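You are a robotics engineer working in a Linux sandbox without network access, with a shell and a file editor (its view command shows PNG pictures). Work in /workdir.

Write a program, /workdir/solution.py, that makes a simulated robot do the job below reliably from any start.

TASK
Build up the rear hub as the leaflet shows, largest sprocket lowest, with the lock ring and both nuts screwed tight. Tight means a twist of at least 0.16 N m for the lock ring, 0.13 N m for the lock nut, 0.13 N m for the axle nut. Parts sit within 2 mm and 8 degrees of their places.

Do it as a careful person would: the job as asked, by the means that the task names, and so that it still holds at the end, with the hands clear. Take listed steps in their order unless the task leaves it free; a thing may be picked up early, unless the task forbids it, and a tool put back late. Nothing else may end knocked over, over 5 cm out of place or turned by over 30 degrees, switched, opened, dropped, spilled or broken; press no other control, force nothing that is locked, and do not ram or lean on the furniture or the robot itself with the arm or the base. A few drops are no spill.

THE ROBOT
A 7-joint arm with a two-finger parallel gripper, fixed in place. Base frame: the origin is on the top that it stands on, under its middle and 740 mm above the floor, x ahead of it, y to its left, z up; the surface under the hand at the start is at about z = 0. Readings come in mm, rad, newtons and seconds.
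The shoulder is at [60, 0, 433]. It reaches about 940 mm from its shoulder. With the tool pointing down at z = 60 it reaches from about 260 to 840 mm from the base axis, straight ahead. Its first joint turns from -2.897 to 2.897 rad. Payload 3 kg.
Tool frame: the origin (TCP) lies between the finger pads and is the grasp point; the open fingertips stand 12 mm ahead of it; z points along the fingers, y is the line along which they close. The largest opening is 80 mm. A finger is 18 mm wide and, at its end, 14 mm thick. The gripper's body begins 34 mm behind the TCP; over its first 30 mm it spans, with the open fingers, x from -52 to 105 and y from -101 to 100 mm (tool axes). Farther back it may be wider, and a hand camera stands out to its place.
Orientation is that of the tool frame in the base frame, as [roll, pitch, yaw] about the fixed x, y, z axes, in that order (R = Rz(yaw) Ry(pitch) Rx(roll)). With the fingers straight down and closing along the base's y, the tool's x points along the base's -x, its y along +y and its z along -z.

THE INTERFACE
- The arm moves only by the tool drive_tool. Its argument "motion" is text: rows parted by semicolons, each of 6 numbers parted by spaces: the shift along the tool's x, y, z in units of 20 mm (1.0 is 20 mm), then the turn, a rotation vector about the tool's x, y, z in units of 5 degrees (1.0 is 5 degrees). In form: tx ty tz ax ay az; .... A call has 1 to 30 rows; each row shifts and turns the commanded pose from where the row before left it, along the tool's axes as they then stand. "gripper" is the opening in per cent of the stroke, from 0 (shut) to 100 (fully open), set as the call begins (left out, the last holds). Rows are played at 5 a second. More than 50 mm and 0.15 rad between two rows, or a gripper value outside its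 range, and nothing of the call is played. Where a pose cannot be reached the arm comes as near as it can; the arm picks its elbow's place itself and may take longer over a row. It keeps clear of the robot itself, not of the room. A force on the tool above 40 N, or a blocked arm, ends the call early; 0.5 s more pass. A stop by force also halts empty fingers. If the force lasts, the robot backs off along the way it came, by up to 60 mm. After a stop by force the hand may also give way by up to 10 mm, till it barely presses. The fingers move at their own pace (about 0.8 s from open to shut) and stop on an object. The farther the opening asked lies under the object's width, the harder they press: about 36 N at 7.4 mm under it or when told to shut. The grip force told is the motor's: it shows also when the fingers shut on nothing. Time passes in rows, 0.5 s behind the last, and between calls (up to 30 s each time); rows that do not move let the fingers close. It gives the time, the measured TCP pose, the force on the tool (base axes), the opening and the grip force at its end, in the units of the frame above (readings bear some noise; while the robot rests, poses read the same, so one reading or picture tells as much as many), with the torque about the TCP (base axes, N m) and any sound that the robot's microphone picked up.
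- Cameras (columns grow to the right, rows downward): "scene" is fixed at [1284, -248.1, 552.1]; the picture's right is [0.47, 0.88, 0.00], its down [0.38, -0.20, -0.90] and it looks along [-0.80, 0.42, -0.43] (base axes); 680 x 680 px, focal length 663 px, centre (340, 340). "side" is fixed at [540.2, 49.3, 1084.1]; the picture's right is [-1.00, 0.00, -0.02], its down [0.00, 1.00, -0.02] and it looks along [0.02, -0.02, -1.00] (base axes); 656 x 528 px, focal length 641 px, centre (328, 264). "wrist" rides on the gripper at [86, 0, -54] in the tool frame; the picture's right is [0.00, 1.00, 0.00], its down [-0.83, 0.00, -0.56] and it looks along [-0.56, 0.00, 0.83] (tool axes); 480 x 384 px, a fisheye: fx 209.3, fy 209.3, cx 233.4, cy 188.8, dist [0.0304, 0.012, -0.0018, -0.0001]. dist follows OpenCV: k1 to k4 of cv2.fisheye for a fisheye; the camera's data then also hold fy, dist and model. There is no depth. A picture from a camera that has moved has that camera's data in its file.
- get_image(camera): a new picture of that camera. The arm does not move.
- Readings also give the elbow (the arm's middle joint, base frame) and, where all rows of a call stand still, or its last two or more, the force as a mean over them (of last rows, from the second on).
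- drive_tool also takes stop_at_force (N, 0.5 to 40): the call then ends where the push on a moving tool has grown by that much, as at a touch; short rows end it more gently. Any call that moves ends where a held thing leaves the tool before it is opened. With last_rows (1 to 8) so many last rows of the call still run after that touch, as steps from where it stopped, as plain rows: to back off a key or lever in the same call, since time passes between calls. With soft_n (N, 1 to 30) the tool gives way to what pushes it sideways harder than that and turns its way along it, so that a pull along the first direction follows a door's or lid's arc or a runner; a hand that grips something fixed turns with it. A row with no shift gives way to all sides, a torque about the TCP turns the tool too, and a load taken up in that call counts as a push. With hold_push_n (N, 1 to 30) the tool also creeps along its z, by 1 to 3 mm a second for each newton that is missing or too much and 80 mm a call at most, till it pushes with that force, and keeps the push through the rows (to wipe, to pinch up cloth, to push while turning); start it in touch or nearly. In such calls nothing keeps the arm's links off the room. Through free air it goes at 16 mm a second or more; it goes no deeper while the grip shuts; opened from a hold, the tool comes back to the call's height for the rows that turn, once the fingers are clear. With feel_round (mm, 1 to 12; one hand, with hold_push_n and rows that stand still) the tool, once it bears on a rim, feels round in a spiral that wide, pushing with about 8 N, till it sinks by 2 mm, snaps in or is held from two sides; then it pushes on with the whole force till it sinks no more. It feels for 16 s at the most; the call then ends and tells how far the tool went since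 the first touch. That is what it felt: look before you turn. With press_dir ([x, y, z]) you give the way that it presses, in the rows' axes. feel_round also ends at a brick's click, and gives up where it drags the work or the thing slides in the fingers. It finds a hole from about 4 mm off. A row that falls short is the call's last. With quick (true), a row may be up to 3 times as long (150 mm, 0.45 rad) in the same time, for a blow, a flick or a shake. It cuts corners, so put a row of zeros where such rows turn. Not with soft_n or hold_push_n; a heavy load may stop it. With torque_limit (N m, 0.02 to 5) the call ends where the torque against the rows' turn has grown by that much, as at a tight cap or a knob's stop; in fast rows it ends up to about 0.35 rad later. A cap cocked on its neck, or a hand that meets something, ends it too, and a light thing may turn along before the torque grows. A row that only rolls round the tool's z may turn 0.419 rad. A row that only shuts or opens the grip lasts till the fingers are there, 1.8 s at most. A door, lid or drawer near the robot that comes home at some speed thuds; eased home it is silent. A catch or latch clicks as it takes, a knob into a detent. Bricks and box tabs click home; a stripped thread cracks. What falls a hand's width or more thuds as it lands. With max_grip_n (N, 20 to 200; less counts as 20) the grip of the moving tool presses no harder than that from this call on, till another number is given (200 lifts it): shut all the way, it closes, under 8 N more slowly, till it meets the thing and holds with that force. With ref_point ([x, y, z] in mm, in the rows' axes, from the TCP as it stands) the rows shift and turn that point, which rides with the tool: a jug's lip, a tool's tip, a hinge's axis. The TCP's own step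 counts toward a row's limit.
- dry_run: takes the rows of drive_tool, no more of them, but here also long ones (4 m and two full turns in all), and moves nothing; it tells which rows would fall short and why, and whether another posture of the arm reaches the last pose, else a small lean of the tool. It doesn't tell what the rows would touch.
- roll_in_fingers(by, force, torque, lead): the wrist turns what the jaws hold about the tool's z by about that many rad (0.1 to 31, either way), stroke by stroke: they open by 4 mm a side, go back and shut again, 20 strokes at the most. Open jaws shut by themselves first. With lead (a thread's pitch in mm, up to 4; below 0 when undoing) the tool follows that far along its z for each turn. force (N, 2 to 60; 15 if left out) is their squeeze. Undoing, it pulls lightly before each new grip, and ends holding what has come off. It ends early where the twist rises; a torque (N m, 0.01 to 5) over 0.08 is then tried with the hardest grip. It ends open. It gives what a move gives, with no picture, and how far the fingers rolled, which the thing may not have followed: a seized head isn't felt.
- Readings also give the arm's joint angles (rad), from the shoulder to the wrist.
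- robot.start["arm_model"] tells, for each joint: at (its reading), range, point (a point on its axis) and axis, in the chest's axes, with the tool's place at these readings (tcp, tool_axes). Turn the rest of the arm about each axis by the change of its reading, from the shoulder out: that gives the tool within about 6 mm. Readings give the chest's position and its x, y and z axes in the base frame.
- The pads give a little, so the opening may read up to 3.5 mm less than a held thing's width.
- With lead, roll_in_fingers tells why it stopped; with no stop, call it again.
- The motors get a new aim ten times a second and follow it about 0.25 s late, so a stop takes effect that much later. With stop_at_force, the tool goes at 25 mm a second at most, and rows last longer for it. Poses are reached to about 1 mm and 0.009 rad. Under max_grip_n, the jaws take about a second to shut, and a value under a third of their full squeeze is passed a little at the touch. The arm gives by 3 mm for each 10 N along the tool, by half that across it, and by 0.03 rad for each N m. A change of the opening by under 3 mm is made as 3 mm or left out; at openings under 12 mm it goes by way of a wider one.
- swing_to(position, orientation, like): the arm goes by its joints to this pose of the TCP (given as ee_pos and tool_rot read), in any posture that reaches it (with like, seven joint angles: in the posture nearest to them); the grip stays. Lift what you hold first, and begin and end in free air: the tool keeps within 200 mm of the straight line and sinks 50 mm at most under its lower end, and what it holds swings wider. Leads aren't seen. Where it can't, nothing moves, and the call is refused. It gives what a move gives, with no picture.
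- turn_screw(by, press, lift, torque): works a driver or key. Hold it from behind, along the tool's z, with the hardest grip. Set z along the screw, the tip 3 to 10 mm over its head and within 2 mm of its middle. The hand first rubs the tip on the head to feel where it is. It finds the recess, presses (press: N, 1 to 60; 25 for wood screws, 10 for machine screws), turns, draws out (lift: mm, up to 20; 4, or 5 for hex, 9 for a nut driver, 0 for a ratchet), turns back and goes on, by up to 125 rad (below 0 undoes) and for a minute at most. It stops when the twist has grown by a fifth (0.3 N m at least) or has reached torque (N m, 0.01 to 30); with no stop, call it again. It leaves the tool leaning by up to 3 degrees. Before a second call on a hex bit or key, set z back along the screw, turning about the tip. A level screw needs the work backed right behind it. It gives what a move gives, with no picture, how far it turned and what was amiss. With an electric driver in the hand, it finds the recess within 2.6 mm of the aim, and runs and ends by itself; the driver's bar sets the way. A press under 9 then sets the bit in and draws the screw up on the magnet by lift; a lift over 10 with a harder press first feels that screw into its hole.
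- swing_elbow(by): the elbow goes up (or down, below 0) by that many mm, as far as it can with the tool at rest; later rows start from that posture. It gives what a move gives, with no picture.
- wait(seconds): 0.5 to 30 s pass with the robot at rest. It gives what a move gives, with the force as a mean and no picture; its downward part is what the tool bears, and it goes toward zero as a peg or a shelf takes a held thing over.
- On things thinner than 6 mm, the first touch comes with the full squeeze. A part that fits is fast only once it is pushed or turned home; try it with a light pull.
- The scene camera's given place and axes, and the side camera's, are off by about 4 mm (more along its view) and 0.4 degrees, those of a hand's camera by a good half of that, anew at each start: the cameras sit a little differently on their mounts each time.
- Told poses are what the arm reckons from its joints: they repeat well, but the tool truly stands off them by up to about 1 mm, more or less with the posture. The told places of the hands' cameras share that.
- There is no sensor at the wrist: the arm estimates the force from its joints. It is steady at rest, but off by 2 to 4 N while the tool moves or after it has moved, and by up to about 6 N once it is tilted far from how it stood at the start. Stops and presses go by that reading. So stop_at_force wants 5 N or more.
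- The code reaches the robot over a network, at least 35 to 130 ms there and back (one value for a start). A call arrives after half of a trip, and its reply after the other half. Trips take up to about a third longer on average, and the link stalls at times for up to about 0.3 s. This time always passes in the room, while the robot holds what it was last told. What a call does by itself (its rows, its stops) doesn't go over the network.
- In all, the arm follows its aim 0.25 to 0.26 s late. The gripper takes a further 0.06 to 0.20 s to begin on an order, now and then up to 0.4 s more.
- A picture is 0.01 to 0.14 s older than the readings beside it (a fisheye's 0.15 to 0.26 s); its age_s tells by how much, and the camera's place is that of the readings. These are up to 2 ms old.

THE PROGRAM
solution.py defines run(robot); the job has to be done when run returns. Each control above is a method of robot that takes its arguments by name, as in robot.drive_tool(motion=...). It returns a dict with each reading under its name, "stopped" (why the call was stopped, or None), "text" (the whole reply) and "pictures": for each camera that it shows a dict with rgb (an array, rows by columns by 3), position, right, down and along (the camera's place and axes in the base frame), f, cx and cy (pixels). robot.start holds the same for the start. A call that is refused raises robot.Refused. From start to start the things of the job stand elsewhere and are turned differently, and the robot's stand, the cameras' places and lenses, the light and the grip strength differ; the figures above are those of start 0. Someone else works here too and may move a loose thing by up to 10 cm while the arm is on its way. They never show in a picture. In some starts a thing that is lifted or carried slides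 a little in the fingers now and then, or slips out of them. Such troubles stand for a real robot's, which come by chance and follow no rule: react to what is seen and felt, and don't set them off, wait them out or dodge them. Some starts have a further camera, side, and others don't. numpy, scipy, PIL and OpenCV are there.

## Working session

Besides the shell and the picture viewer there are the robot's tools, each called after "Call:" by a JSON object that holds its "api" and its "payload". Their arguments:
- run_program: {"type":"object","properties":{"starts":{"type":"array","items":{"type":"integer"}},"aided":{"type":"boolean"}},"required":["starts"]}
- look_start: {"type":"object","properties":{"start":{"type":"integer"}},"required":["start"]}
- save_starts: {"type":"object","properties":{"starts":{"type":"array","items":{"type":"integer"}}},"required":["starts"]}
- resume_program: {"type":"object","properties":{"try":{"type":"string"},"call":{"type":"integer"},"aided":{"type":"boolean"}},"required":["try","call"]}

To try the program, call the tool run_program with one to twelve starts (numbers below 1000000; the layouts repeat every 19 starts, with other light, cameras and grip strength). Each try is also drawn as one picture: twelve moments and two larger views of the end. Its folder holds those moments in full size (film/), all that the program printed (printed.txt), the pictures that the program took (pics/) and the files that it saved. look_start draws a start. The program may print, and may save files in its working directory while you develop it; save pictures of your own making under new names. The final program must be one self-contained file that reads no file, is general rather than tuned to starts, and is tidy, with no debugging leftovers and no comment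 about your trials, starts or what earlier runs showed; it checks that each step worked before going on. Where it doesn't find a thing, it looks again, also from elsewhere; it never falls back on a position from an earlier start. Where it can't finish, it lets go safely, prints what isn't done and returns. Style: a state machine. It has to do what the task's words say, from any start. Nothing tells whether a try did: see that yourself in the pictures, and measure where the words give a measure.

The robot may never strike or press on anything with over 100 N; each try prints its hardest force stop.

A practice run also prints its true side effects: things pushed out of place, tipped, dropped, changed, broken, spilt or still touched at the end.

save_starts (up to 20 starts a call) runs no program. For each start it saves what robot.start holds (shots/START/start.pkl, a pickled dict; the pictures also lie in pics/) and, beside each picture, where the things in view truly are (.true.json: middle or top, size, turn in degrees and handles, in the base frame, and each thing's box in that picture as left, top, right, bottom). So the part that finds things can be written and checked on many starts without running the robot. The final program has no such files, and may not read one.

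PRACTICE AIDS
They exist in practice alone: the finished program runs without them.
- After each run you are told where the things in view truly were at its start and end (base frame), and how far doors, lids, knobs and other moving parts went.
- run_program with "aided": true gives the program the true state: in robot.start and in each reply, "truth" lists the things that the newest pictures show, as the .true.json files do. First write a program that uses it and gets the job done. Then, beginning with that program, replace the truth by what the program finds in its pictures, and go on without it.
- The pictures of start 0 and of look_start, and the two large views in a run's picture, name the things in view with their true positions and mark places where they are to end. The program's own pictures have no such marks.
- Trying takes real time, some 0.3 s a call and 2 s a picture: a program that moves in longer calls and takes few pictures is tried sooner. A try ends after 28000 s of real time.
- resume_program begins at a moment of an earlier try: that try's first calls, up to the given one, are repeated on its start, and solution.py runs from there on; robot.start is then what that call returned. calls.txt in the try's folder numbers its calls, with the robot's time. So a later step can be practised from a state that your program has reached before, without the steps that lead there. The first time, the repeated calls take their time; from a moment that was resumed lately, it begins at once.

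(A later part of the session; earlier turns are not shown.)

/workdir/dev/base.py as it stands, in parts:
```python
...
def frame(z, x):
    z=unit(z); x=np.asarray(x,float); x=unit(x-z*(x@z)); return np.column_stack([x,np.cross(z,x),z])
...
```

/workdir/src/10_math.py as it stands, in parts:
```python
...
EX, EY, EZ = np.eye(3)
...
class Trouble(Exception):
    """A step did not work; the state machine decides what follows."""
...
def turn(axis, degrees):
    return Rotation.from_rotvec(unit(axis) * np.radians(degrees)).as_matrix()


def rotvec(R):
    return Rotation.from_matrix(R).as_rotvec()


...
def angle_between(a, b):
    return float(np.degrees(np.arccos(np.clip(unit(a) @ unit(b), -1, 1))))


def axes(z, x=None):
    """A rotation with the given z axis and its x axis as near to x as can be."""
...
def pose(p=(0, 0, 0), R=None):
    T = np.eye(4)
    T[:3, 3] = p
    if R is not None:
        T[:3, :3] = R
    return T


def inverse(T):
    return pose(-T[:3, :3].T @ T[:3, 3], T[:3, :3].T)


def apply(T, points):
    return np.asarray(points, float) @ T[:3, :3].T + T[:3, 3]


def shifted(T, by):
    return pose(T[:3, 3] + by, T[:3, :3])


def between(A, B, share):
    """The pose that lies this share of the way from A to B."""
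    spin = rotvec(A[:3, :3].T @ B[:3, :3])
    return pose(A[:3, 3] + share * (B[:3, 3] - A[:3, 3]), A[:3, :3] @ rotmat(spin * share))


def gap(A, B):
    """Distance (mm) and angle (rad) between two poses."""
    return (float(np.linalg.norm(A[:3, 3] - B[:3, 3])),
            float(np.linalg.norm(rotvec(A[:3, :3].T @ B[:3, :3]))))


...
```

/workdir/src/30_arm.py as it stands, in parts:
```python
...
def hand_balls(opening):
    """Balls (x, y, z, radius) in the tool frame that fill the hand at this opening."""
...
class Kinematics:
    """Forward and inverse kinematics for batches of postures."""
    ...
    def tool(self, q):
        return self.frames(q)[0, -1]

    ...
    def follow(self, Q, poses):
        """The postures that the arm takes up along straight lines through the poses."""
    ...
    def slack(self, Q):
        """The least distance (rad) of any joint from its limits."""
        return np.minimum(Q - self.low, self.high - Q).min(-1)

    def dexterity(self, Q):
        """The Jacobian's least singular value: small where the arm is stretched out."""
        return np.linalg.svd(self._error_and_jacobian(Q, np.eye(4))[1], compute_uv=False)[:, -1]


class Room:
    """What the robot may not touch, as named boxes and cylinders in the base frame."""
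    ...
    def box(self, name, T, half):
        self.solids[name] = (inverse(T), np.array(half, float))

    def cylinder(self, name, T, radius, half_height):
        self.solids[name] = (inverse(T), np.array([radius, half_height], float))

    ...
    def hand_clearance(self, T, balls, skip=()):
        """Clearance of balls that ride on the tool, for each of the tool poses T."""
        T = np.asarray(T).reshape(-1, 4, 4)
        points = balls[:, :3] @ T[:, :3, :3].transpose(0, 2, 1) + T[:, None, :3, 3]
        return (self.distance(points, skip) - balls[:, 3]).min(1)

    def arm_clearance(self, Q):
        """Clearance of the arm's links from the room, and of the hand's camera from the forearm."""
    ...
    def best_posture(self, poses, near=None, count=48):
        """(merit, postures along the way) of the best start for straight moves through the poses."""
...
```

View /workdir/v/m.png

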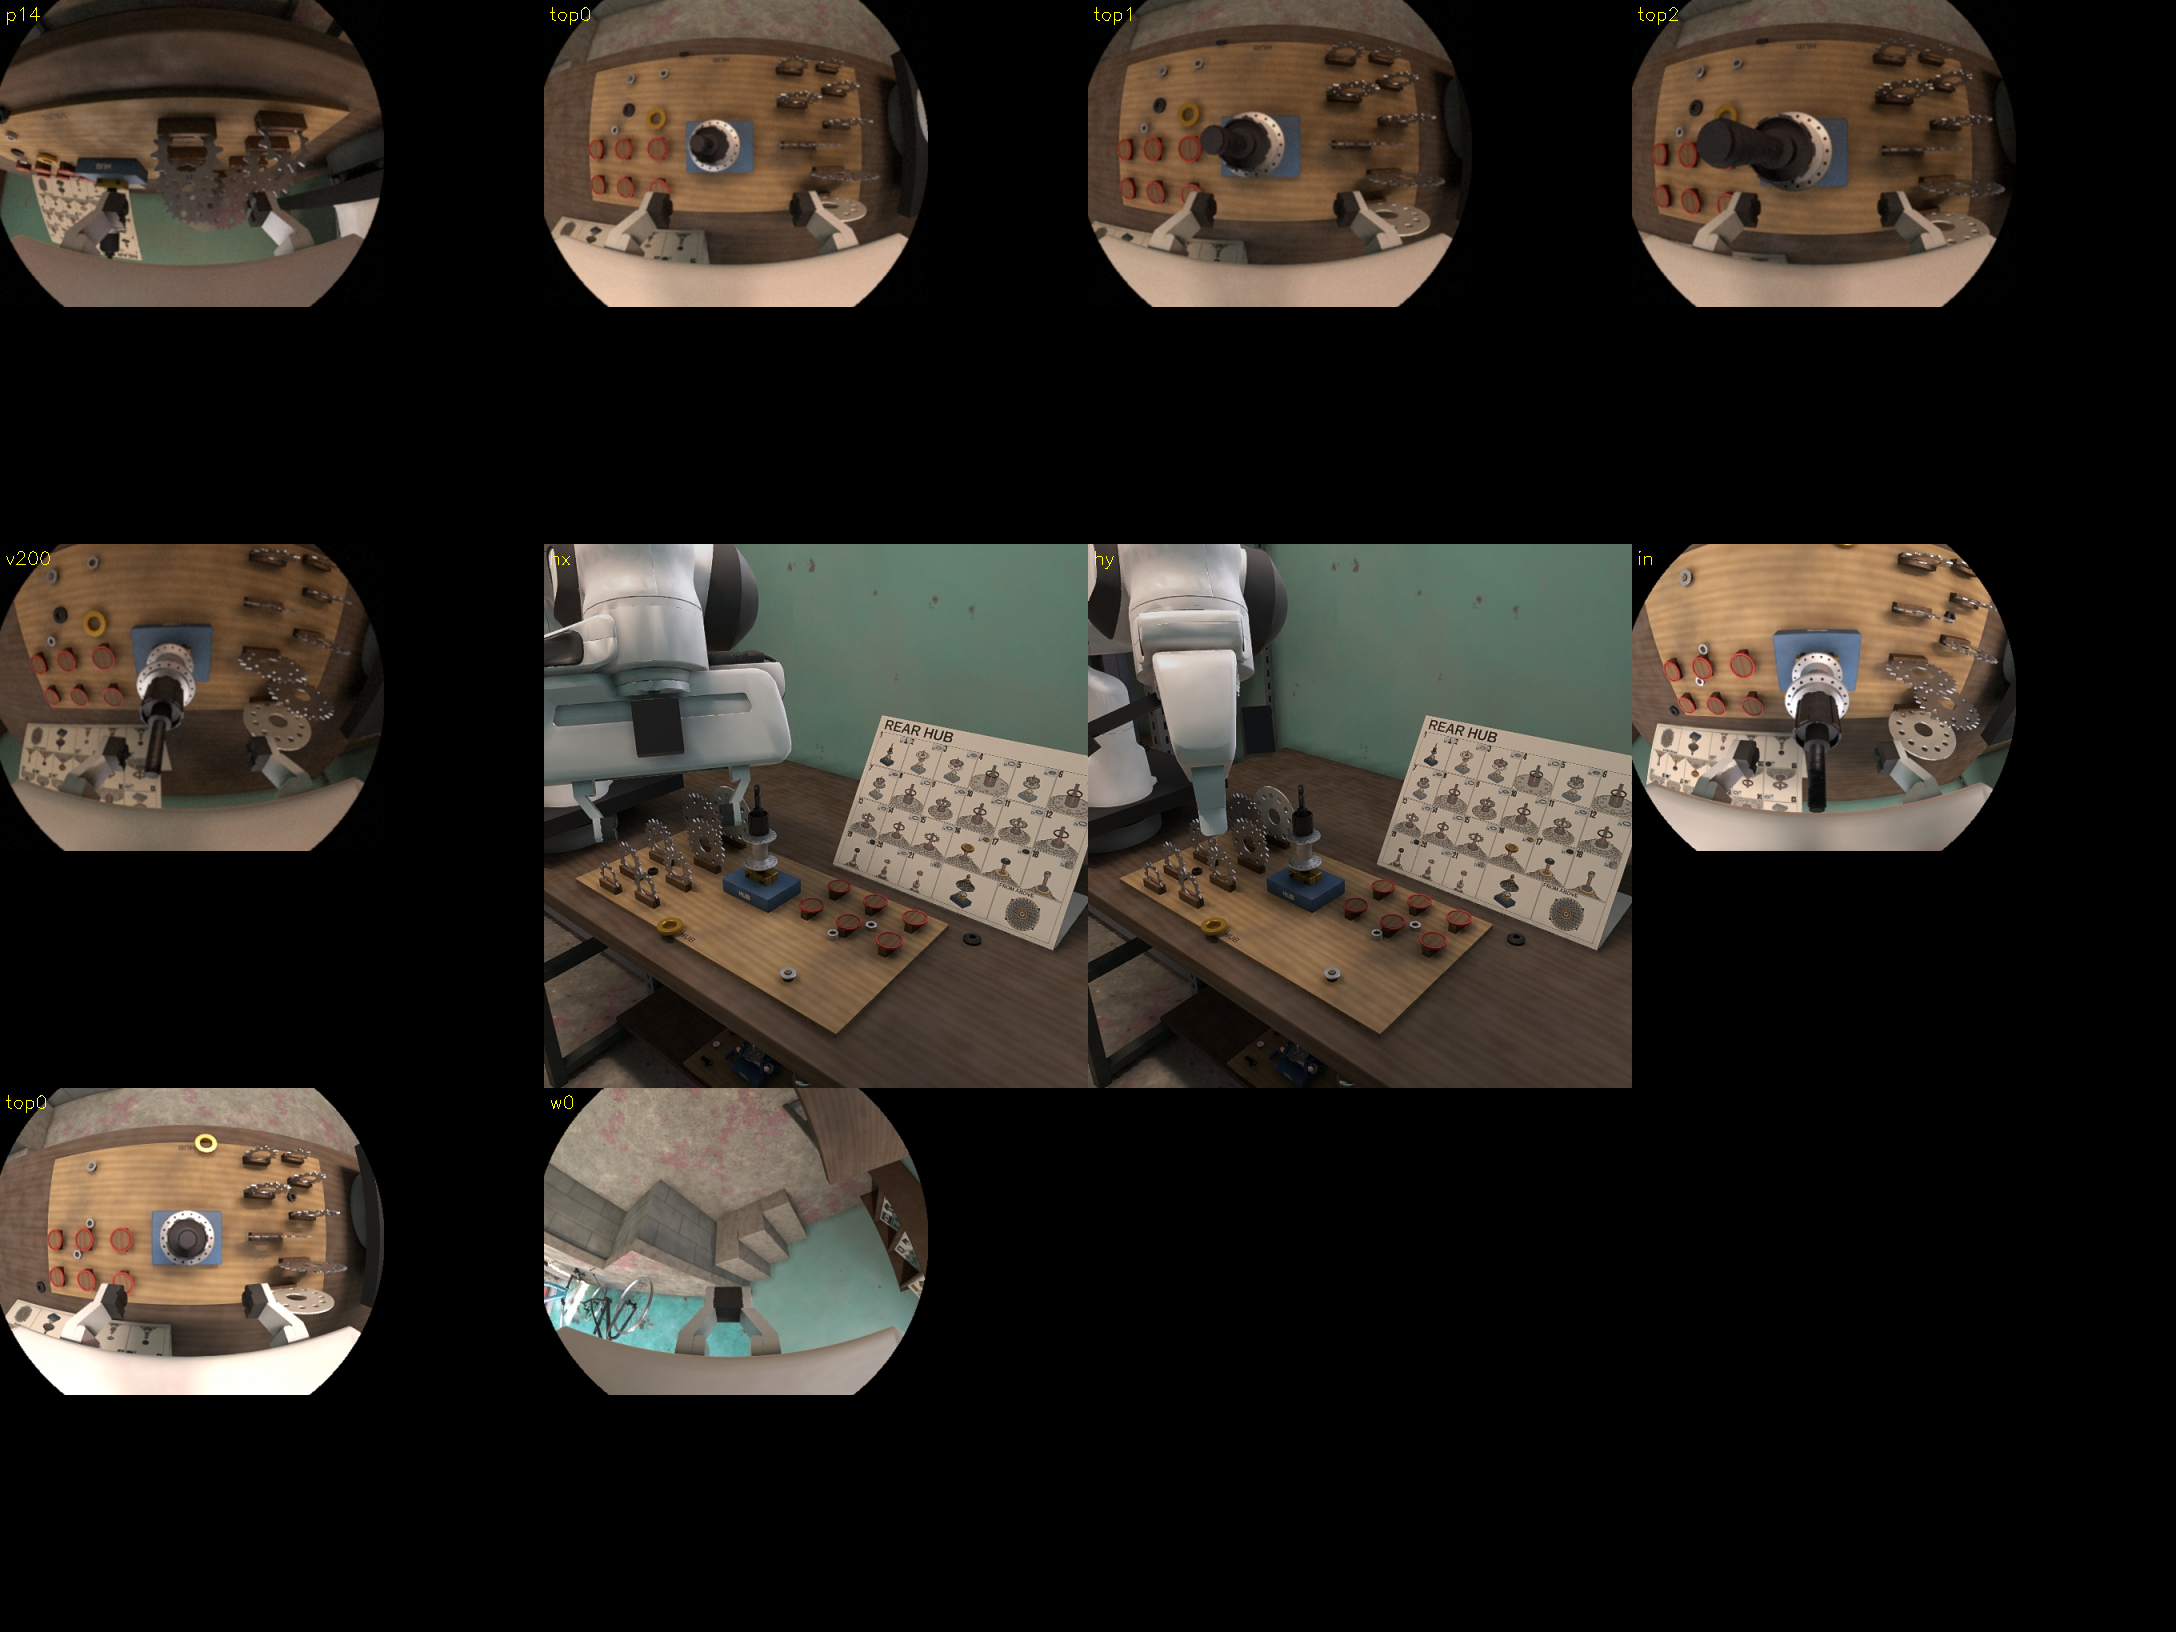

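```bash
cd /workdir; cat > src/20_camera.py <<'E'


# ---------------------------------------------------------------- pictures

def camera_pose(data):
    u, _, vt = np.linalg.svd(np.column_stack([data['right'], data['down'], data['along']]))
    return pose(data['position'], u @ vt)


class Picture:
    """A camera picture with its lens and its pose in the base frame."""

    def __init__(self, data, T=None):
        self.rgb = np.asarray(data['rgb'], np.uint8)
        self.T = camera_pose(data) if T is None else T
        self.f = np.array([data['f'], data.get('fy') or data['f']], float)
        self.centre = np.array([data['cx'], data['cy']], float)
        self.dist = list(data['dist']) if data.get('model') == 'fisheye' else None
        self.tool = None

    @property
    def eye(self):
        return self.T[:3, 3]

    def _bend(self, angle):
        return angle * np.polyval(self.dist[::-1] + [1], angle ** 2)

    def project(self, points):
        X = (np.asarray(points, float) - self.eye) @ self.T[:3, :3]
        if self.dist is None:
            return X[..., :2] / np.maximum(X[..., 2:], 1e-3) * self.f + self.centre
        r = np.linalg.norm(X[..., :2], axis=-1, keepdims=True) + 1e-9
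        return X[..., :2] / r * self._bend(np.minimum(np.arctan2(r, X[..., 2:]), 1.6)) * self.f + self.centre

    def rays(self, pixels):
        xy = (np.asarray(pixels, float) - self.centre) / self.f
        r = np.linalg.norm(xy, axis=-1, keepdims=True) + 1e-9
        if self.dist is None:
            angle = np.arctan(r)
        else:
            table = np.linspace(0, 1.6, 400)
            angle = np.interp(r, self._bend(table), table)
        return np.concatenate([xy / r * np.sin(angle), np.cos(angle)], -1) @ self.T[:3, :3].T

    def at_height(self, pixels, z):
        rays = self.rays(pixels)
        return self.eye + rays * (z - self.eye[2]) / np.minimum(rays[..., 2:], -1e-3)
E
cat > src/40_motion.py <<'E'


# ---------------------------------------------------------------- motion

class Arm:
    """Moves the hand, keeping track of its commanded pose (aim) and its measured one (T)."""

    def __init__(self, robot):
        self.robot = robot
        self.kin = Kinematics(robot.start)
        self.room = Room(self.kin)
        self._note(robot.start)
        self.aim = self.T
        self.load = np.zeros((0, 4))
        self.told_mount = inverse(self.T) @ camera_pose(robot.start['pictures']['wrist'])
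        self.mount = self.told_mount

    def _note(self, reply):
        self.reply = reply
        self.T = pose(reply['ee_pos'], Rotation.from_euler('xyz', reply['tool_rot']).as_matrix())
        self.q = np.array(reply['joint angles'], float)
        self.opening = float(reply['opening'])
        return reply

    def balls(self, opening=None):
        return np.vstack([hand_balls(self.opening if opening is None else opening), self.load])

    def look(self, camera='wrist'):
        reply = self._note(self.robot.get_image(camera=camera))
        data = reply['pictures'][camera]
        picture = Picture(data)
        if camera == 'wrist':
            picture.tool = picture.T @ inverse(self.told_mount)
            picture.T = picture.tool @ self.mount
        picture.opening = self.opening
        return picture

    def drive(self, *poses, step=45.0, spin=0.14, rest=0, opening=None, **options):
        """Go along straight lines through the poses; tells whether the way was cut short."""
        way = [self.aim]
        for T in poses:
            start = way[-1]
            far, angle = gap(start, T)
            count = int(max(far / step, angle / spin)) + 1
            way += [between(start, T, (i + 1) / count) for i in range(count)]
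        way += [way[-1]] * rest
        if opening is not None:
            options['gripper'] = float(np.clip(opening / 0.8, 0, 100))
        for first in range(0, len(way) - 1, 30):
            part = way[first:first + 31]
            steps = [inverse(a) @ b for a, b in zip(part, part[1:])]
            rows = [np.r_[D[:3, 3] / 20, np.degrees(rotvec(D[:3, :3])) / 5] for D in steps]
            reply = self._note(self.robot.drive_tool(
                motion='; '.join(' '.join('%.5f' % v for v in row) for row in rows), **options))
            self.aim = part[-1]
            if reply['stopped']:
                self._resume_from(part, reply['stopped'])
                return True
        return False

    def _resume_from(self, way, why):
        if 'measured one' in why:
            self.aim = self.T
            return
        fine = [between(a, b, s) for a, b in zip(way, way[1:]) for s in np.linspace(0, 1, 21)]
        self.aim = min(fine, key=lambda T: np.dot(gap(T, self.T), (1, 100)))

    def move(self, *poses, **options):
        """Drive through free air."""
        if self.drive(*poses, **options):
            raise Trouble('the arm was stopped: ' + self.reply['stopped'])

    def grip(self, opening, **options):
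        self.drive(rest=2, opening=opening, **options)

    def _straight_is_free(self, poses):
        way = [self.aim] + list(poses)
        path, ok = self.kin.follow(self.q[None], way)
        path = path[0]
        if not ok[0] or self.kin.slack(path[1:]).min() < 0.15 or self.kin.dexterity(path[1:]).min() < 0.08:
            return False
        if self.room.arm_clearance(path[1:]).min() < 15 or abs(path[-1, 2]) > 1.5:
            return False
        count = int(np.dot(gap(*way[:2]), (1 / 8, 20))) + 2
        clear = self.room.hand_clearance([between(*way[:2], s) for s in np.linspace(0, 1, count)], self.balls())
        ramp = 2.0 * np.arange(count)
        return bool((clear > np.minimum(20, np.minimum(clear[0] - 1 + ramp, clear[-1] - 1 + ramp[::-1]))).all())

    def _swing(self, q, T):
        route = self.room.route(self.q, q, self.balls())
        start = self.q
        for goal in route:
            count = int(np.abs(goal - start).max() / 1.2) + 1
            for i in range(count):
                like = start + (goal - start) * (i + 1) / count
                P = T if goal is q and i == count - 1 else self.kin.tool(like)
                reply = self._note(self.robot.swing_to(
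                    position=P[:3, 3].tolist(), orientation=Rotation.from_matrix(P[:3, :3]).as_euler('xyz').tolist(),
                    like=like.tolist()))
                self.aim = self.T if reply['stopped'] else P
                if reply['stopped']:
                    raise Trouble('the arm was stopped: ' + reply['stopped'])
            start = goal

    def go(self, poses):
        """Get to the first pose in a posture from which the others can be reached in straight lines."""
        if self._straight_is_free(poses):
            return self.move(poses[0], rest=1)
        for _ in range(4):
            _, path = self.room.best_posture(poses, self.q)
            if path is None:
                continue
            try:
                return self._swing(path[0], poses[0])
            except self.robot.Refused:
                self.drive(shifted(self.aim, 60 * EZ))
        raise Trouble('the arm finds no way to its goal')

    def choose(self, options, enough=2.6):
        """Of (cost, poses, anything) the one that suits the arm best."""
        best, best_merit = None, -np.inf
        for option in sorted(options, key=lambda option: option[0]):
            if 3.0 - option[0] < best_merit:
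                break
            merit = self.room.best_posture(option[1], self.q, 24)[0] - option[0]
            if merit > best_merit:
                best, best_merit = option, merit
            if merit + option[0] > enough:
                break
        if best is None:
            raise Trouble('out of reach')
        return best

    def view(self, target, eyes):
        """Take a wrist picture of the target from the first of the eye points that suits."""
        options, balls = [], self.balls()
        for rank, eye in enumerate(eyes):
            for roll, pitch in itertools.product(range(0, 360, 30), (0, 15, 30)):
                camera = pose(eye, axes(target - eye, EX) @ turn(EZ, roll) @ turn(EX, -pitch))
                T = camera @ inverse(self.mount)
                lean = angle_between(T[:3, 2], -EZ)
                if self.room.hand_clearance(T, balls)[0] > 12:
                    options.append((0.3 * rank + 0.3 * gap(T, self.aim)[1] + lean / 200, [T]))
        self.go(self.choose(options, 2.3)[1])
        return self.look()
E
cat > dev/rec.py <<'E'


import time,pickle
np.set_printoptions(precision=2, suppress=True, linewidth=200)
REF={'spoke guard':(-175,95,71,62),'twenty-eight tooth sprocket':(-205,45,67.3,58.3),'twenty-four tooth sprocket':(-140,-2,59.2,50.2),'twenty-one tooth sprocket':(-225,-42,53.1,44.1),'eighteen tooth sprocket':(-130,-78,47,38),'sixteen tooth sprocket':(-225,-110,43,34),'fourteen tooth sprocket':(-130,-145,39,30),'twelve tooth sprocket':(-215,-160,35,26)}
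def board_from_truth(t):
    s=[x for x in t if x['name'] in REF and x['tilt']==90]
    R=turn(EZ,s[0]['yaw'])
    o=np.mean([np.array(x['centre'][:2])-R[:2,:2]@REF[x['name']][:2] for x in s],0)
    return pose(np.r_[o,0],R)
def furnish0(room,B):
    room.box('board',B@pose((0,-30,4.5)),(300,150,4.5))
    room.box('block',B@pose((0,0,24)),(55,42,15))
    room.cylinder('hub',B@pose((0,0,82)),30,43)
    room.cylinder('freehub',B@pose((0,0,142)),17.5,17)
    room.cylinder('axle',B@pose((0,0,185)),5,26)
    room.box('leaflet',B@pose((240,240,135),turn(EX,-28))@pose((0,50,0)),(230,65,170))
    room.box('wall',B@pose((0,660,500)),(2000,100,1000))
    for n,(x,y,z,r) in REF.items():
        room.cylinder(n,B@pose((x,y,z),turn(EX,90)),r,1.5)
        room.box('slot '+n,B@pose((x,y,17)),(max(26,.55*r+2),7,9))
    for i in range(6):
        room.cylinder('spacer%d'%i,B@pose((110+75*(i%3),78-75*(i//3),26.5)),20.5,1.5)
def keep(name,pic,arm,**more):
    d=dict(pic.__dict__); d.update(more); d['truth']=arm.reply.get('truth'); d['q']=arm.q
    pickle.dump(d,open('snap_%s.pkl'%name,'wb')); print('%6.1f'%arm.reply['t'],'snap',name,pic.eye,'cpu %.1f'%time.process_time())
E
cat > dev/e5.py <<'E'
def run(robot):
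    t0=time.time()
    a=Arm(robot); B=board_from_truth(robot.start['truth']); furnish0(a.room,B)
    P=lambda *p: apply(B,p)
    def v(name,target,*eyes):
        try: keep(name,a.view(P(*target),[P(*e) for e in eyes]),a,B=B)
        except Trouble as e: print(name,'FAILED',e)
    v('h0',(0,0,100),(0,-10,300))
    v('h1',(0,0,130),(0,-100,240))
    v('h2',(0,0,130),(100,0,240))
    v('h3',(0,0,130),(-100,0,240))
    for i,(x,y) in enumerate([(-190,-110),(-40,-140),(110,-130),(260,-130),(290,40),(140,40)]):
        v('s%d'%i,(x,y,0),(x,y,190),(x,y-30,220),(x*.8,y-40,260))
    v('p0',(-175,95,71),(-175,175,150))
    v('p1',(-130,-145,39),(-130,-225,110))
    print('real',time.time()-t0)
E
cat src/10_math.py src/20_camera.py src/30_arm.py src/40_motion.py dev/rec.py dev/e5.py > solution.py; python -c "import solution"
```

```text
(no output)
```

Call:
{"api": "run_program", "payload": {"starts": [0,4,6,10], "aided": true}}

```text
start 0: the program crashed; ended at 3 s after 2 calls; force stops 0; side effects: none; picture: runs/008_start0/film.png
truly, at the start (base frame, mm): spoke guard middle [345.0, 170.0, 71.0], turned 0.0 degrees; twenty-eight tooth sprocket middle [315.0, 120.0, 67.0], turned 0.0 degrees; sprocket spacer middle [630.0, 153.0, 27.0], turned 0.0 degrees; twenty-four tooth sprocket middle [380.0, 73.0, 59.0], turned 0.0 degrees; sprocket spacer middle [705.0, 153.0, 27.0], turned 0.0 degrees; twenty-one tooth sprocket middle [295.0, 33.0, 53.0], turned 0.0 degrees; sprocket spacer middle [780.0, 153.0, 27.0], turned 0.0 degrees; eighteen tooth sprocket middle [390.0, -3.0, 47.0], turned 0.0 degrees; sprocket spacer middle [630.0, 78.0, 27.0], turned 0.0 degrees; sixteen tooth sprocket middle [295.0, -35.0, 43.0], turned 0.0 degrees;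 sprocket spacer middle [705.0, 78.0, 27.0], turned 0.0 degrees; fourteen tooth sprocket middle [390.0, -70.0, 39.0], turned 0.0 degrees; sprocket spacer middle [780.0, 78.0, 27.0], turned 0.0 degrees; twelve tooth sprocket middle [305.0, -85.0, 35.0], turned 0.0 degrees; dust seal middle [678.0, -110.0, 11.0], turned -9.0 degrees; axle sleeve middle [723.0, -114.0, 10.0], turned 45.0 degrees
truly, at the end (base frame, mm): spoke guard middle [345.0, 170.0, 71.0], turned 0.0 degrees; twenty-eight tooth sprocket middle [315.0, 120.0, 67.0], turned 0.0 degrees; sprocket spacer middle [630.0, 153.0, 27.0], turned 0.0 degrees; twenty-four tooth sprocket middle [380.0, 73.0, 59.0], turned 0.0 degrees; sprocket spacer middle [705.0, 153.0, 27.0], turned 0.0 degrees; twenty-one tooth sprocket middle [295.0, 33.0, 53.0], turned 0.0 degrees; sprocket spacer middle [780.0, 153.0, 27.0], turned 0.0 degrees; eighteen tooth sprocket middle [390.0, -3.0, 47.0], turned 0.0 degrees; sprocket spacer middle [630.0, 78.0, 27.0], turned 0.0 degrees; sixteen tooth sprocket middle [295.0, -35.0, 43.0], turned 0.0 degrees; sprocket spacer middle [705.0, 78.0, 27.0], turned 0.0 degrees; fourteen tooth sprocket middle [390.0, -70.0, 39.0], turned 0.0 degrees; sprocket spacer middle [780.0, 78.0, 27.0], turned 0.0 degrees; twelve tooth sprocket middle [305.0, -85.0, 35.0], turned 0.0 degrees; dust seal middle [678.0, -110.0, 11.0], turned -9.0 degrees; axle sleeve middle [723.0, -114.0, 10.0], turned 45.0 degrees
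Traceback (most recent call last):
  File "solution.py", line 525, in run
    v('h0',(0,0,100),(0,-10,300))
    ~^^^^^^^^^^^^^^^^^^^^^^^^^^^^
  File "solution.py", line 523, in v
    try: keep(name,a.view(P(*target),[P(*e) for e in eyes]),a,B=B)
                   ~~~~~~^^^^^^^^^^^^^^^^^^^^^^^^^^^^^^^^^^
  File "solution.py", line 491, in view
    return self.look()
           ~~~~~~~~~^^
  File "solution.py", line 375, in look
    reply = self._note(self.robot.get_image(camera=camera))
  File "solution.py", line 366, in _note
    self.T = pose(reply['ee_pos'], Rotation.from_euler('xyz', reply['tool_rot']).as_matrix())
                  ~~~~~^^^^^^^^^^
KeyError: 'ee_pos'

start 4: the program crashed; ended at 3 s after 2 calls; force stops 0; side effects: none; picture: runs/008_start4/film.png
truly, at the start (base frame, mm): spoke guard middle [378.0, -619.0, 71.0], turned 135.0 degrees; twenty-eight tooth sprocket middle [435.0, -605.0, 67.0], turned 135.0 degrees; sprocket spacer middle [189.0, -405.0, 27.0], turned 135.0 degrees; twenty-four tooth sprocket middle [422.0, -525.0, 59.0], turned 135.0 degrees; sprocket spacer middle [136.0, -352.0, 27.0], turned 135.0 degrees; twenty-one tooth sprocket middle [511.0, -557.0, 53.0], turned 135.0 degrees; sprocket spacer middle [83.0, -299.0, 27.0], turned 135.0 degrees; eighteen tooth sprocket middle [469.0, -465.0, 47.0], turned 135.0 degrees; sprocket spacer middle [242.0, -352.0, 27.0], turned 135.0 degrees; sixteen tooth sprocket middle [559.0, -509.0, 43.0], turned 135.0 degrees; sprocket spacer middle [189.0, -299.0, 27.0], turned 135.0 degrees; fourteen tooth sprocket middle [516.0, -417.0, 39.0], turned 135.0 degrees; sprocket spacer middle [136.0, -246.0, 27.0], turned 135.0 degrees; twelve tooth sprocket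 middle [587.0, -467.0, 35.0], turned 135.0 degrees; dust seal middle [432.0, -279.0, 12.0], turned -26.0 degrees; axle sleeve middle [39.0, -293.0, 15.0], turned -175.0 degrees
truly, at the end (base frame, mm): spoke guard middle [378.0, -619.0, 71.0], turned 135.0 degrees; twenty-eight tooth sprocket middle [435.0, -605.0, 67.0], turned 135.0 degrees; sprocket spacer middle [189.0, -405.0, 27.0], turned 135.0 degrees; twenty-four tooth sprocket middle [422.0, -525.0, 59.0], turned 135.0 degrees; sprocket spacer middle [136.0, -352.0, 27.0], turned 135.0 degrees; twenty-one tooth sprocket middle [511.0, -557.0, 53.0], turned 135.0 degrees; sprocket spacer middle [83.0, -299.0, 27.0], turned 135.0 degrees; eighteen tooth sprocket middle [469.0, -465.0, 47.0], turned 135.0 degrees; sprocket spacer middle [242.0, -352.0, 27.0], turned 135.0 degrees; sixteen tooth sprocket middle [559.0, -509.0, 43.0], turned 135.0 degrees; sprocket spacer middle [189.0, -299.0, 27.0], turned 135.0 degrees; fourteen tooth sprocket middle [516.0, -417.0, 39.0], turned 135.0 degrees; sprocket spacer middle [136.0, -246.0, 27.0], turned 135.0 degrees; twelve tooth sprocket middle [587.0, -467.0, 35.0], turned 135.0 degrees; dust seal middle [432.0, -279.0, 12.0], turned -26.0 degrees; axle sleeve middle [39.0, -293.0, 15.0], turned -175.0 degrees
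Traceback (most recent call last):
  File "solution.py", line 525, in run
    v('h0',(0,0,100),(0,-10,300))
    ~^^^^^^^^^^^^^^^^^^^^^^^^^^^^
  File "solution.py", line 523, in v
    try: keep(name,a.view(P(*target),[P(*e) for e in eyes]),a,B=B)
                   ~~~~~~^^^^^^^^^^^^^^^^^^^^^^^^^^^^^^^^^^
  File "solution.py", line 491, in view
    return self.look()
           ~~~~~~~~~^^
  File "solution.py", line 375, in look
    reply = self._note(self.robot.get_image(camera=camera))
  File "solution.py", line 366, in _note
    self.T = pose(reply['ee_pos'], Rotation.from_euler('xyz', reply['tool_rot']).as_matrix())
                  ~~~~~^^^^^^^^^^
KeyError: 'ee_pos'

start 6: the program crashed; ended at 2 s after 2 calls; force stops 0; side effects: none; picture: runs/008_start6/film.png
truly, at the start (base frame, mm): spoke guard middle [655.0, -220.0, 71.0], turned -180.0 degrees; twenty-eight tooth sprocket middle [685.0, -170.0, 67.0], turned -180.0 degrees; sprocket spacer middle [370.0, -203.0, 27.0], turned -180.0 degrees; twenty-four tooth sprocket middle [620.0, -123.0, 59.0], turned -180.0 degrees; sprocket spacer middle [295.0, -203.0, 27.0], turned -180.0 degrees; twenty-one tooth sprocket middle [705.0, -83.0, 53.0], turned -180.0 degrees; sprocket spacer middle [220.0, -203.0, 27.0], turned -180.0 degrees; eighteen tooth sprocket middle [610.0, -47.0, 47.0], turned -180.0 degrees; sprocket spacer middle [370.0, -128.0, 27.0], turned -180.0 degrees; sixteen tooth sprocket middle [705.0, -15.0, 43.0], turned 180.0 degrees; sprocket spacer middle [295.0, -128.0, 27.0], turned -180.0 degrees; fourteen tooth sprocket middle [610.0, 20.0, 39.0], turned -180.0 degrees; sprocket spacer middle [220.0, -128.0, 27.0], turned -180.0 degrees; twelve tooth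 sprocket middle [695.0, 35.0, 35.0], turned -180.0 degrees; dust seal middle [403.0, 42.0, 13.0], turned 92.0 degrees; axle sleeve middle [168.0, -230.0, 8.0], turned -92.0 degrees
truly, at the end (base frame, mm): spoke guard middle [655.0, -220.0, 71.0], turned -180.0 degrees; twenty-eight tooth sprocket middle [685.0, -170.0, 67.0], turned -180.0 degrees; sprocket spacer middle [370.0, -203.0, 27.0], turned -180.0 degrees; twenty-four tooth sprocket middle [620.0, -123.0, 59.0], turned -180.0 degrees; sprocket spacer middle [295.0, -203.0, 27.0], turned -180.0 degrees; twenty-one tooth sprocket middle [705.0, -83.0, 53.0], turned -180.0 degrees; sprocket spacer middle [220.0, -203.0, 27.0], turned -180.0 degrees; eighteen tooth sprocket middle [610.0, -47.0, 47.0], turned -180.0 degrees; sprocket spacer middle [370.0, -128.0, 27.0], turned -180.0 degrees; sixteen tooth sprocket middle [705.0, -15.0, 43.0], turned 180.0 degrees; sprocket spacer middle [295.0, -128.0, 27.0], turned -180.0 degrees; fourteen tooth sprocket middle [610.0, 20.0, 39.0], turned -180.0 degrees; sprocket spacer middle [220.0, -128.0, 27.0], turned -180.0 degrees; twelve tooth sprocket middle [695.0, 35.0, 35.0], turned -180.0 degrees; dust seal middle [403.0, 42.0, 13.0], turned 92.0 degrees; axle sleeve middle [168.0, -230.0, 8.0], turned -92.0 degrees
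Traceback (most recent call last):
  File "solution.py", line 525, in run
    v('h0',(0,0,100),(0,-10,300))
    ~^^^^^^^^^^^^^^^^^^^^^^^^^^^^
  File "solution.py", line 523, in v
    try: keep(name,a.view(P(*target),[P(*e) for e in eyes]),a,B=B)
                   ~~~~~~^^^^^^^^^^^^^^^^^^^^^^^^^^^^^^^^^^
  File "solution.py", line 491, in view
    return self.look()
           ~~~~~~~~~^^
  File "solution.py", line 375, in look
    reply = self._note(self.robot.get_image(camera=camera))
  File "solution.py", line 366, in _note
    self.T = pose(reply['ee_pos'], Rotation.from_euler('xyz', reply['tool_rot']).as_matrix())
                  ~~~~~^^^^^^^^^^
KeyError: 'ee_pos'

start 10: the program crashed; ended at 3 s after 2 calls; force stops 0; side effects: none; picture: runs/008_start10/film.png
truly, at the start (base frame, mm): spoke guard middle [654.0, 343.0, 71.0], turned -135.0 degrees; twenty-eight tooth sprocket middle [640.0, 399.0, 67.0], turned -135.0 degrees; sprocket spacer middle [441.0, 153.0, 27.0], turned -135.0 degrees; twenty-four tooth sprocket middle [561.0, 387.0, 59.0], turned -135.0 degrees; sprocket spacer middle [388.0, 100.0, 27.0], turned -135.0 degrees; twenty-one tooth sprocket middle [593.0, 475.0, 53.0], turned -135.0 degrees; sprocket spacer middle [334.0, 47.0, 27.0], turned -135.0 degrees; eighteen tooth sprocket middle [500.0, 433.0, 47.0], turned -135.0 degrees; sprocket spacer middle [388.0, 206.0, 27.0], turned -135.0 degrees; sixteen tooth sprocket middle [545.0, 523.0, 43.0], turned -135.0 degrees; sprocket spacer middle [334.0, 153.0, 27.0], turned -135.0 degrees; fourteen tooth sprocket middle [453.0, 481.0, 39.0], turned -135.0 degrees; sprocket spacer middle [281.0, 100.0, 27.0], turned -135.0 degrees; twelve tooth sprocket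 middle [502.0, 551.0, 35.0], turned -135.0 degrees; dust seal middle [302.0, 211.0, 13.0], turned -54.0 degrees; axle sleeve middle [267.0, 310.0, 15.0], turned -134.0 degrees
truly, at the end (base frame, mm): spoke guard middle [654.0, 343.0, 71.0], turned -135.0 degrees; twenty-eight tooth sprocket middle [640.0, 399.0, 67.0], turned -135.0 degrees; sprocket spacer middle [441.0, 153.0, 27.0], turned -135.0 degrees; twenty-four tooth sprocket middle [561.0, 387.0, 59.0], turned -135.0 degrees; sprocket spacer middle [388.0, 100.0, 27.0], turned -135.0 degrees; twenty-one tooth sprocket middle [593.0, 475.0, 53.0], turned -135.0 degrees; sprocket spacer middle [334.0, 47.0, 27.0], turned -135.0 degrees; eighteen tooth sprocket middle [500.0, 433.0, 47.0], turned -135.0 degrees; sprocket spacer middle [388.0, 206.0, 27.0], turned -135.0 degrees; sixteen tooth sprocket middle [545.0, 523.0, 43.0], turned -135.0 degrees; sprocket spacer middle [334.0, 153.0, 27.0], turned -135.0 degrees; fourteen tooth sprocket middle [453.0, 481.0, 39.0], turned -135.0 degrees; sprocket spacer middle [281.0, 100.0, 27.0], turned -135.0 degrees; twelve tooth sprocket middle [502.0, 551.0, 35.0], turned -135.0 degrees; dust seal middle [302.0, 211.0, 13.0], turned -54.0 degrees; axle sleeve middle [267.0, 310.0, 15.0], turned -134.0 degrees
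Traceback (most recent call last):
  File "solution.py", line 525, in run
    v('h0',(0,0,100),(0,-10,300))
    ~^^^^^^^^^^^^^^^^^^^^^^^^^^^^
  File "solution.py", line 523, in v
    try: keep(name,a.view(P(*target),[P(*e) for e in eyes]),a,B=B)
                   ~~~~~~^^^^^^^^^^^^^^^^^^^^^^^^^^^^^^^^^^
  File "solution.py", line 491, in view
    return self.look()
           ~~~~~~~~~^^
  File "solution.py", line 375, in look
    reply = self._note(self.robot.get_image(camera=camera))
  File "solution.py", line 366, in _note
    self.T = pose(reply['ee_pos'], Rotation.from_euler('xyz', reply['tool_rot']).as_matrix())
                  ~~~~~^^^^^^^^^^
KeyError: 'ee_pos'
```

Call:
{"api": "run_program", "payload": {"starts": [0,4,6,10], "aided": true}}

```text
start 0: the program ran to its end; ended at 51 s after 37 calls; force stops 0; side effects: none; picture: runs/009_start0/film.png
truly, at the start (base frame, mm): spoke guard middle [345.0, 170.0, 71.0], turned 0.0 degrees; twenty-eight tooth sprocket middle [315.0, 120.0, 67.0], turned 0.0 degrees; sprocket spacer middle [630.0, 153.0, 27.0], turned 0.0 degrees; twenty-four tooth sprocket middle [380.0, 73.0, 59.0], turned 0.0 degrees; sprocket spacer middle [705.0, 153.0, 27.0], turned 0.0 degrees; twenty-one tooth sprocket middle [295.0, 33.0, 53.0], turned 0.0 degrees; sprocket spacer middle [780.0, 153.0, 27.0], turned 0.0 degrees; eighteen tooth sprocket middle [390.0, -3.0, 47.0], turned 0.0 degrees; sprocket spacer middle [630.0, 78.0, 27.0], turned 0.0 degrees; sixteen tooth sprocket middle [295.0, -35.0, 43.0], turned 0.0 degrees; sprocket spacer middle [705.0, 78.0, 27.0], turned 0.0 degrees; fourteen tooth sprocket middle [390.0, -70.0, 39.0], turned 0.0 degrees; sprocket spacer middle [780.0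, 78.0, 27.0], turned 0.0 degrees; twelve tooth sprocket middle [305.0, -85.0, 35.0], turned 0.0 degrees; dust seal middle [678.0, -110.0, 11.0], turned -9.0 degrees; axle sleeve middle [723.0, -114.0, 10.0], turned 45.0 degrees
truly, at the end (base frame, mm): spoke guard middle [345.0, 170.0, 71.0], turned 0.0 degrees; twenty-eight tooth sprocket middle [315.0, 120.0, 67.0], turned 0.0 degrees; sprocket spacer middle [630.0, 153.0, 27.0], turned 0.0 degrees; twenty-four tooth sprocket middle [380.0, 73.0, 59.0], turned 0.0 degrees; sprocket spacer middle [705.0, 153.0, 27.0], turned 0.0 degrees; twenty-one tooth sprocket middle [295.0, 33.0, 53.0], turned 0.0 degrees; sprocket spacer middle [780.0, 153.0, 27.0], turned 0.0 degrees; eighteen tooth sprocket middle [390.0, -3.0, 47.0], turned 0.0 degrees; sprocket spacer middle [630.0, 78.0, 27.0], turned 0.0 degrees; sixteen tooth sprocket middle [295.0, -35.0, 43.0], turned 0.0 degrees; sprocket spacer middle [705.0, 78.0, 27.0], turned 0.0 degrees; fourteen tooth sprocket middle [390.0, -70.0, 39.0], turned 0.0 degrees; sprocket spacer middle [780.0, 78.0, 27.0], turned 0.0 degrees; twelve tooth sprocket middle [305.0, -85.0, 35.0], turned 0.0 degrees; dust seal middle [678.0, -110.0, 11.0], turned -9.0 degrees; axle sleeve middle [723.0, -114.0, 10.0], turned 45.0 degrees
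   3.1 snap h0 [519.9  64.6 300.8] cpu 0.6
   5.1 snap h1 [520.1 -25.5 241. ] cpu 0.8
   7.7 snap h2 [618.8  74.8 240.2] cpu 0.9
  13.1 snap h3 [420.4  75.  240.1] cpu 1.2
  17.2 snap s0 [329.9 -35.6 190.6] cpu 1.5
  20.3 snap s1 [479.9 -65.3 189.8] cpu 1.9
  22.2 snap s2 [629.8 -55.2 189.9] cpu 2.1
  25.2 snap s3 [779.3 -56.1 190.3] cpu 2.7
  28.0 snap s4 [809.2 112.5 189.8] cpu 2.9
  30.7 snap s5 [659.1 114.  189.7] cpu 3.2
  38.4 snap p0 [344.1 248.5 150.2] cpu 3.6
  50.7 snap p1 [ 389.4 -151.1  110. ] cpu 4.1
real 41.36644196510315

start 4: the program ran to its end; ended at 40 s after 33 calls; force stops 0; side effects: none; picture: runs/009_start4/film.png
truly, at the start (base frame, mm): spoke guard middle [378.0, -619.0, 71.0], turned 135.0 degrees; twenty-eight tooth sprocket middle [435.0, -605.0, 67.0], turned 135.0 degrees; sprocket spacer middle [189.0, -405.0, 27.0], turned 135.0 degrees; twenty-four tooth sprocket middle [422.0, -525.0, 59.0], turned 135.0 degrees; sprocket spacer middle [136.0, -352.0, 27.0], turned 135.0 degrees; twenty-one tooth sprocket middle [511.0, -557.0, 53.0], turned 135.0 degrees; sprocket spacer middle [83.0, -299.0, 27.0], turned 135.0 degrees; eighteen tooth sprocket middle [469.0, -465.0, 47.0], turned 135.0 degrees; sprocket spacer middle [242.0, -352.0, 27.0], turned 135.0 degrees; sixteen tooth sprocket middle [559.0, -509.0, 43.0], turned 135.0 degrees; sprocket spacer middle [189.0, -299.0, 27.0], turned 135.0 degrees; fourteen tooth sprocket middle [516.0, -417.0, 39.0], turned 135.0 degrees; sprocket spacer middle [136.0, -246.0, 27.0], turned 135.0 degrees; twelve tooth sprocket middle [587.0, -467.0, 35.0], turned 135.0 degrees; dust seal middle [432.0, -279.0, 12.0], turned -26.0 degrees; axle sleeve middle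 [39.0, -293.0, 15.0], turned -175.0 degrees
truly, at the end (base frame, mm): spoke guard middle [378.0, -619.0, 71.0], turned 135.0 degrees; twenty-eight tooth sprocket middle [435.0, -605.0, 67.0], turned 135.0 degrees; sprocket spacer middle [189.0, -405.0, 27.0], turned 135.0 degrees; twenty-four tooth sprocket middle [422.0, -525.0, 59.0], turned 135.0 degrees; sprocket spacer middle [136.0, -352.0, 27.0], turned 135.0 degrees; twenty-one tooth sprocket middle [511.0, -557.0, 53.0], turned 135.0 degrees; sprocket spacer middle [83.0, -299.0, 27.0], turned 135.0 degrees; eighteen tooth sprocket middle [469.0, -465.0, 47.0], turned 135.0 degrees; sprocket spacer middle [242.0, -352.0, 27.0], turned 135.0 degrees; sixteen tooth sprocket middle [559.0, -509.0, 43.0], turned 135.0 degrees; sprocket spacer middle [189.0, -299.0, 27.0], turned 135.0 degrees; fourteen tooth sprocket middle [516.0, -417.0, 39.0], turned 135.0 degrees; sprocket spacer middle [136.0, -246.0, 27.0], turned 135.0 degrees; twelve tooth sprocket middle [587.0, -467.0, 35.0], turned 135.0 degrees; dust seal middle [432.0, -279.0, 12.0], turned -26.0 degrees; axle sleeve middle [39.0, -293.0, 15.0], turned -175.0 degrees
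   2.9 snap h0 [ 328.9 -420.8  299.2] cpu 0.6
   5.0 snap h1 [ 392.8 -357.3  238.8] cpu 0.7
   8.0 snap h2 [ 251.5 -357.1  239.5] cpu 0.9
  13.5 snap h3 [ 392.5 -499.1  239.9] cpu 1.2
  15.8 snap s0 [ 534.2 -484.   190.1] cpu 1.3
  17.7 snap s1 [ 448.6 -356.6  189.6] cpu 1.6
  19.7 snap s2 [ 335.9 -258.   189.1] cpu 1.9
  21.6 snap s3 [ 229.5 -152.1  188.9] cpu 2.1
  23.5 snap s4 [  88.2 -251.3  188.9] cpu 2.3
  25.5 snap s5 [ 194.5 -357.9  189.4] cpu 2.5
  34.4 snap p0 [ 320.3 -674.9  149.7] cpu 3.1
  40.2 snap p1 [ 571.8 -361.6  111.1] cpu 3.4
real 33.25829362869263

start 6: the program ran to its end; ended at 51 s after 37 calls; force stops 0; side effects: none; picture: runs/009_start6/film.png
truly, at the start (base frame, mm): spoke guard middle [655.0, -220.0, 71.0], turned -180.0 degrees; twenty-eight tooth sprocket middle [685.0, -170.0, 67.0], turned -180.0 degrees; sprocket spacer middle [370.0, -203.0, 27.0], turned -180.0 degrees; twenty-four tooth sprocket middle [620.0, -123.0, 59.0], turned -180.0 degrees; sprocket spacer middle [295.0, -203.0, 27.0], turned -180.0 degrees; twenty-one tooth sprocket middle [705.0, -83.0, 53.0], turned -180.0 degrees; sprocket spacer middle [220.0, -203.0, 27.0], turned -180.0 degrees; eighteen tooth sprocket middle [610.0, -47.0, 47.0], turned -180.0 degrees; sprocket spacer middle [370.0, -128.0, 27.0], turned -180.0 degrees; sixteen tooth sprocket middle [705.0, -15.0, 43.0], turned 180.0 degrees; sprocket spacer middle [295.0, -128.0, 27.0], turned -180.0 degrees; fourteen tooth sprocket middle [610.0, 20.0, 39.0], turned -180.0 degrees; sprocket spacer middle [220.0, -128.0, 27.0], turned -180.0 degrees; twelve tooth sprocket middle [695.0, 35.0, 35.0], turned -180.0 degrees; dust seal middle [403.0, 42.0, 13.0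], turned 92.0 degrees; axle sleeve middle [168.0, -230.0, 8.0], turned -92.0 degrees
truly, at the end (base frame, mm): spoke guard middle [655.0, -220.0, 71.0], turned -180.0 degrees; twenty-eight tooth sprocket middle [685.0, -170.0, 67.0], turned -180.0 degrees; sprocket spacer middle [370.0, -203.0, 27.0], turned -180.0 degrees; twenty-four tooth sprocket middle [620.0, -123.0, 59.0], turned -180.0 degrees; sprocket spacer middle [295.0, -203.0, 27.0], turned -180.0 degrees; twenty-one tooth sprocket middle [705.0, -83.0, 53.0], turned -180.0 degrees; sprocket spacer middle [220.0, -203.0, 27.0], turned -180.0 degrees; eighteen tooth sprocket middle [610.0, -47.0, 47.0], turned -180.0 degrees; sprocket spacer middle [370.0, -128.0, 27.0], turned -180.0 degrees; sixteen tooth sprocket middle [705.0, -15.0, 43.0], turned 180.0 degrees; sprocket spacer middle [295.0, -128.0, 27.0], turned -180.0 degrees; fourteen tooth sprocket middle [610.0, 20.0, 39.0], turned -180.0 degrees; sprocket spacer middle [220.0, -128.0, 27.0], turned -180.0 degrees; twelve tooth sprocket middle [695.0, 35.0, 35.0], turned -180.0 degrees; dust seal middle [403.0, 42.0, 13.0], turned 92.0 degrees; axle sleeve middle [168.0, -230.0, 8.0], turned -92.0 degrees
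   2.2 snap h0 [ 480. -115.  300.] cpu 0.7
   4.2 snap h1 [480.5 -24.4 239.4] cpu 0.8
   8.8 snap h2 [ 380.3 -124.9  241. ] cpu 1.0
  14.8 snap h3 [ 580.9 -124.5  239.8] cpu 1.3
  19.0 snap s0 [670.3 -14.4 190.8] cpu 1.6
  23.1 snap s1 [520.6  15.4 190.1] cpu 1.9
  26.6 snap s2 [370.7   5.  190.4] cpu 2.3
  28.7 snap s3 [219.9   5.2 190.6] cpu 2.6
  30.6 snap s4 [ 190.  -165.1  190. ] cpu 2.8
  32.5 snap s5 [ 340.3 -166.   189.9] cpu 3.0
  41.6 snap p0 [ 654.5 -301.9  150.1] cpu 3.5
  51.1 snap p1 [611.4  99.1 110. ] cpu 4.2
real 40.168757915496826

start 10: the program ran to its end; ended at 51 s after 40 calls; force stops 0; side effects: none; picture: runs/009_start10/film.png
truly, at the start (base frame, mm): spoke guard middle [654.0, 343.0, 71.0], turned -135.0 degrees; twenty-eight tooth sprocket middle [640.0, 399.0, 67.0], turned -135.0 degrees; sprocket spacer middle [441.0, 153.0, 27.0], turned -135.0 degrees; twenty-four tooth sprocket middle [561.0, 387.0, 59.0], turned -135.0 degrees; sprocket spacer middle [388.0, 100.0, 27.0], turned -135.0 degrees; twenty-one tooth sprocket middle [593.0, 475.0, 53.0], turned -135.0 degrees; sprocket spacer middle [334.0, 47.0, 27.0], turned -135.0 degrees; eighteen tooth sprocket middle [500.0, 433.0, 47.0], turned -135.0 degrees; sprocket spacer middle [388.0, 206.0, 27.0], turned -135.0 degrees; sixteen tooth sprocket middle [545.0, 523.0, 43.0], turned -135.0 degrees; sprocket spacer middle [334.0, 153.0, 27.0], turned -135.0 degrees; fourteen tooth sprocket middle [453.0, 481.0, 39.0], turned -135.0 degrees; sprocket spacer middle [281.0, 100.0, 27.0], turned -135.0 degrees; twelve tooth sprocket middle [502.0, 551.0, 35.0], turned -135.0 degrees; dust seal middle [302.0, 211.0, 13.0], turned -54.0 degrees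; axle sleeve middle [267.0, 310.0, 15.0], turned -134.0 degrees
truly, at the end (base frame, mm): spoke guard middle [654.0, 343.0, 71.0], turned -135.0 degrees; twenty-eight tooth sprocket middle [640.0, 399.0, 67.0], turned -135.0 degrees; sprocket spacer middle [441.0, 153.0, 27.0], turned -135.0 degrees; twenty-four tooth sprocket middle [561.0, 387.0, 59.0], turned -135.0 degrees; sprocket spacer middle [388.0, 100.0, 27.0], turned -135.0 degrees; twenty-one tooth sprocket middle [593.0, 475.0, 53.0], turned -135.0 degrees; sprocket spacer middle [334.0, 47.0, 27.0], turned -135.0 degrees; eighteen tooth sprocket middle [500.0, 433.0, 47.0], turned -135.0 degrees; sprocket spacer middle [388.0, 206.0, 27.0], turned -135.0 degrees; sixteen tooth sprocket middle [545.0, 523.0, 43.0], turned -135.0 degrees; sprocket spacer middle [334.0, 153.0, 27.0], turned -135.0 degrees; fourteen tooth sprocket middle [453.0, 481.0, 39.0], turned -135.0 degrees; sprocket spacer middle [281.0, 100.0, 27.0], turned -135.0 degrees; twelve tooth sprocket middle [502.0, 551.0, 35.0], turned -135.0 degrees; dust seal middle [302.0, 211.0, 13.0], turned -54.0 degrees; axle sleeve middle [267.0, 310.0, 15.0], turned -134.0 degrees
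   2.6 snap h0 [456.5 293.4 299.9] cpu 0.8
   5.9 snap h1 [393.3 357.2 238.8] cpu 1.1
  12.4 snap h2 [391.9 215.4 240.3] cpu 1.4
  18.0 snap h3 [533.4 356.5 240.2] cpu 1.7
  21.1 snap s0 [518.8 498.1 189.8] cpu 2.1
  23.0 snap s1 [391.6 413.  189.9] cpu 2.3
  24.9 snap s2 [291.9 299.6 190.1] cpu 2.5
  29.0 snap s3 [187.1 193.6 190.2] cpu 2.7
  31.0 snap s4 [285.6  51.8 189.7] cpu 3.0
  34.5 snap s5 [393.  159.2 189.5] cpu 3.3
  42.9 snap p0 [710.  284.  150.2] cpu 3.7
  50.8 snap p1 [396.1 537.  109.3] cpu 4.4
real 41.54159116744995
```

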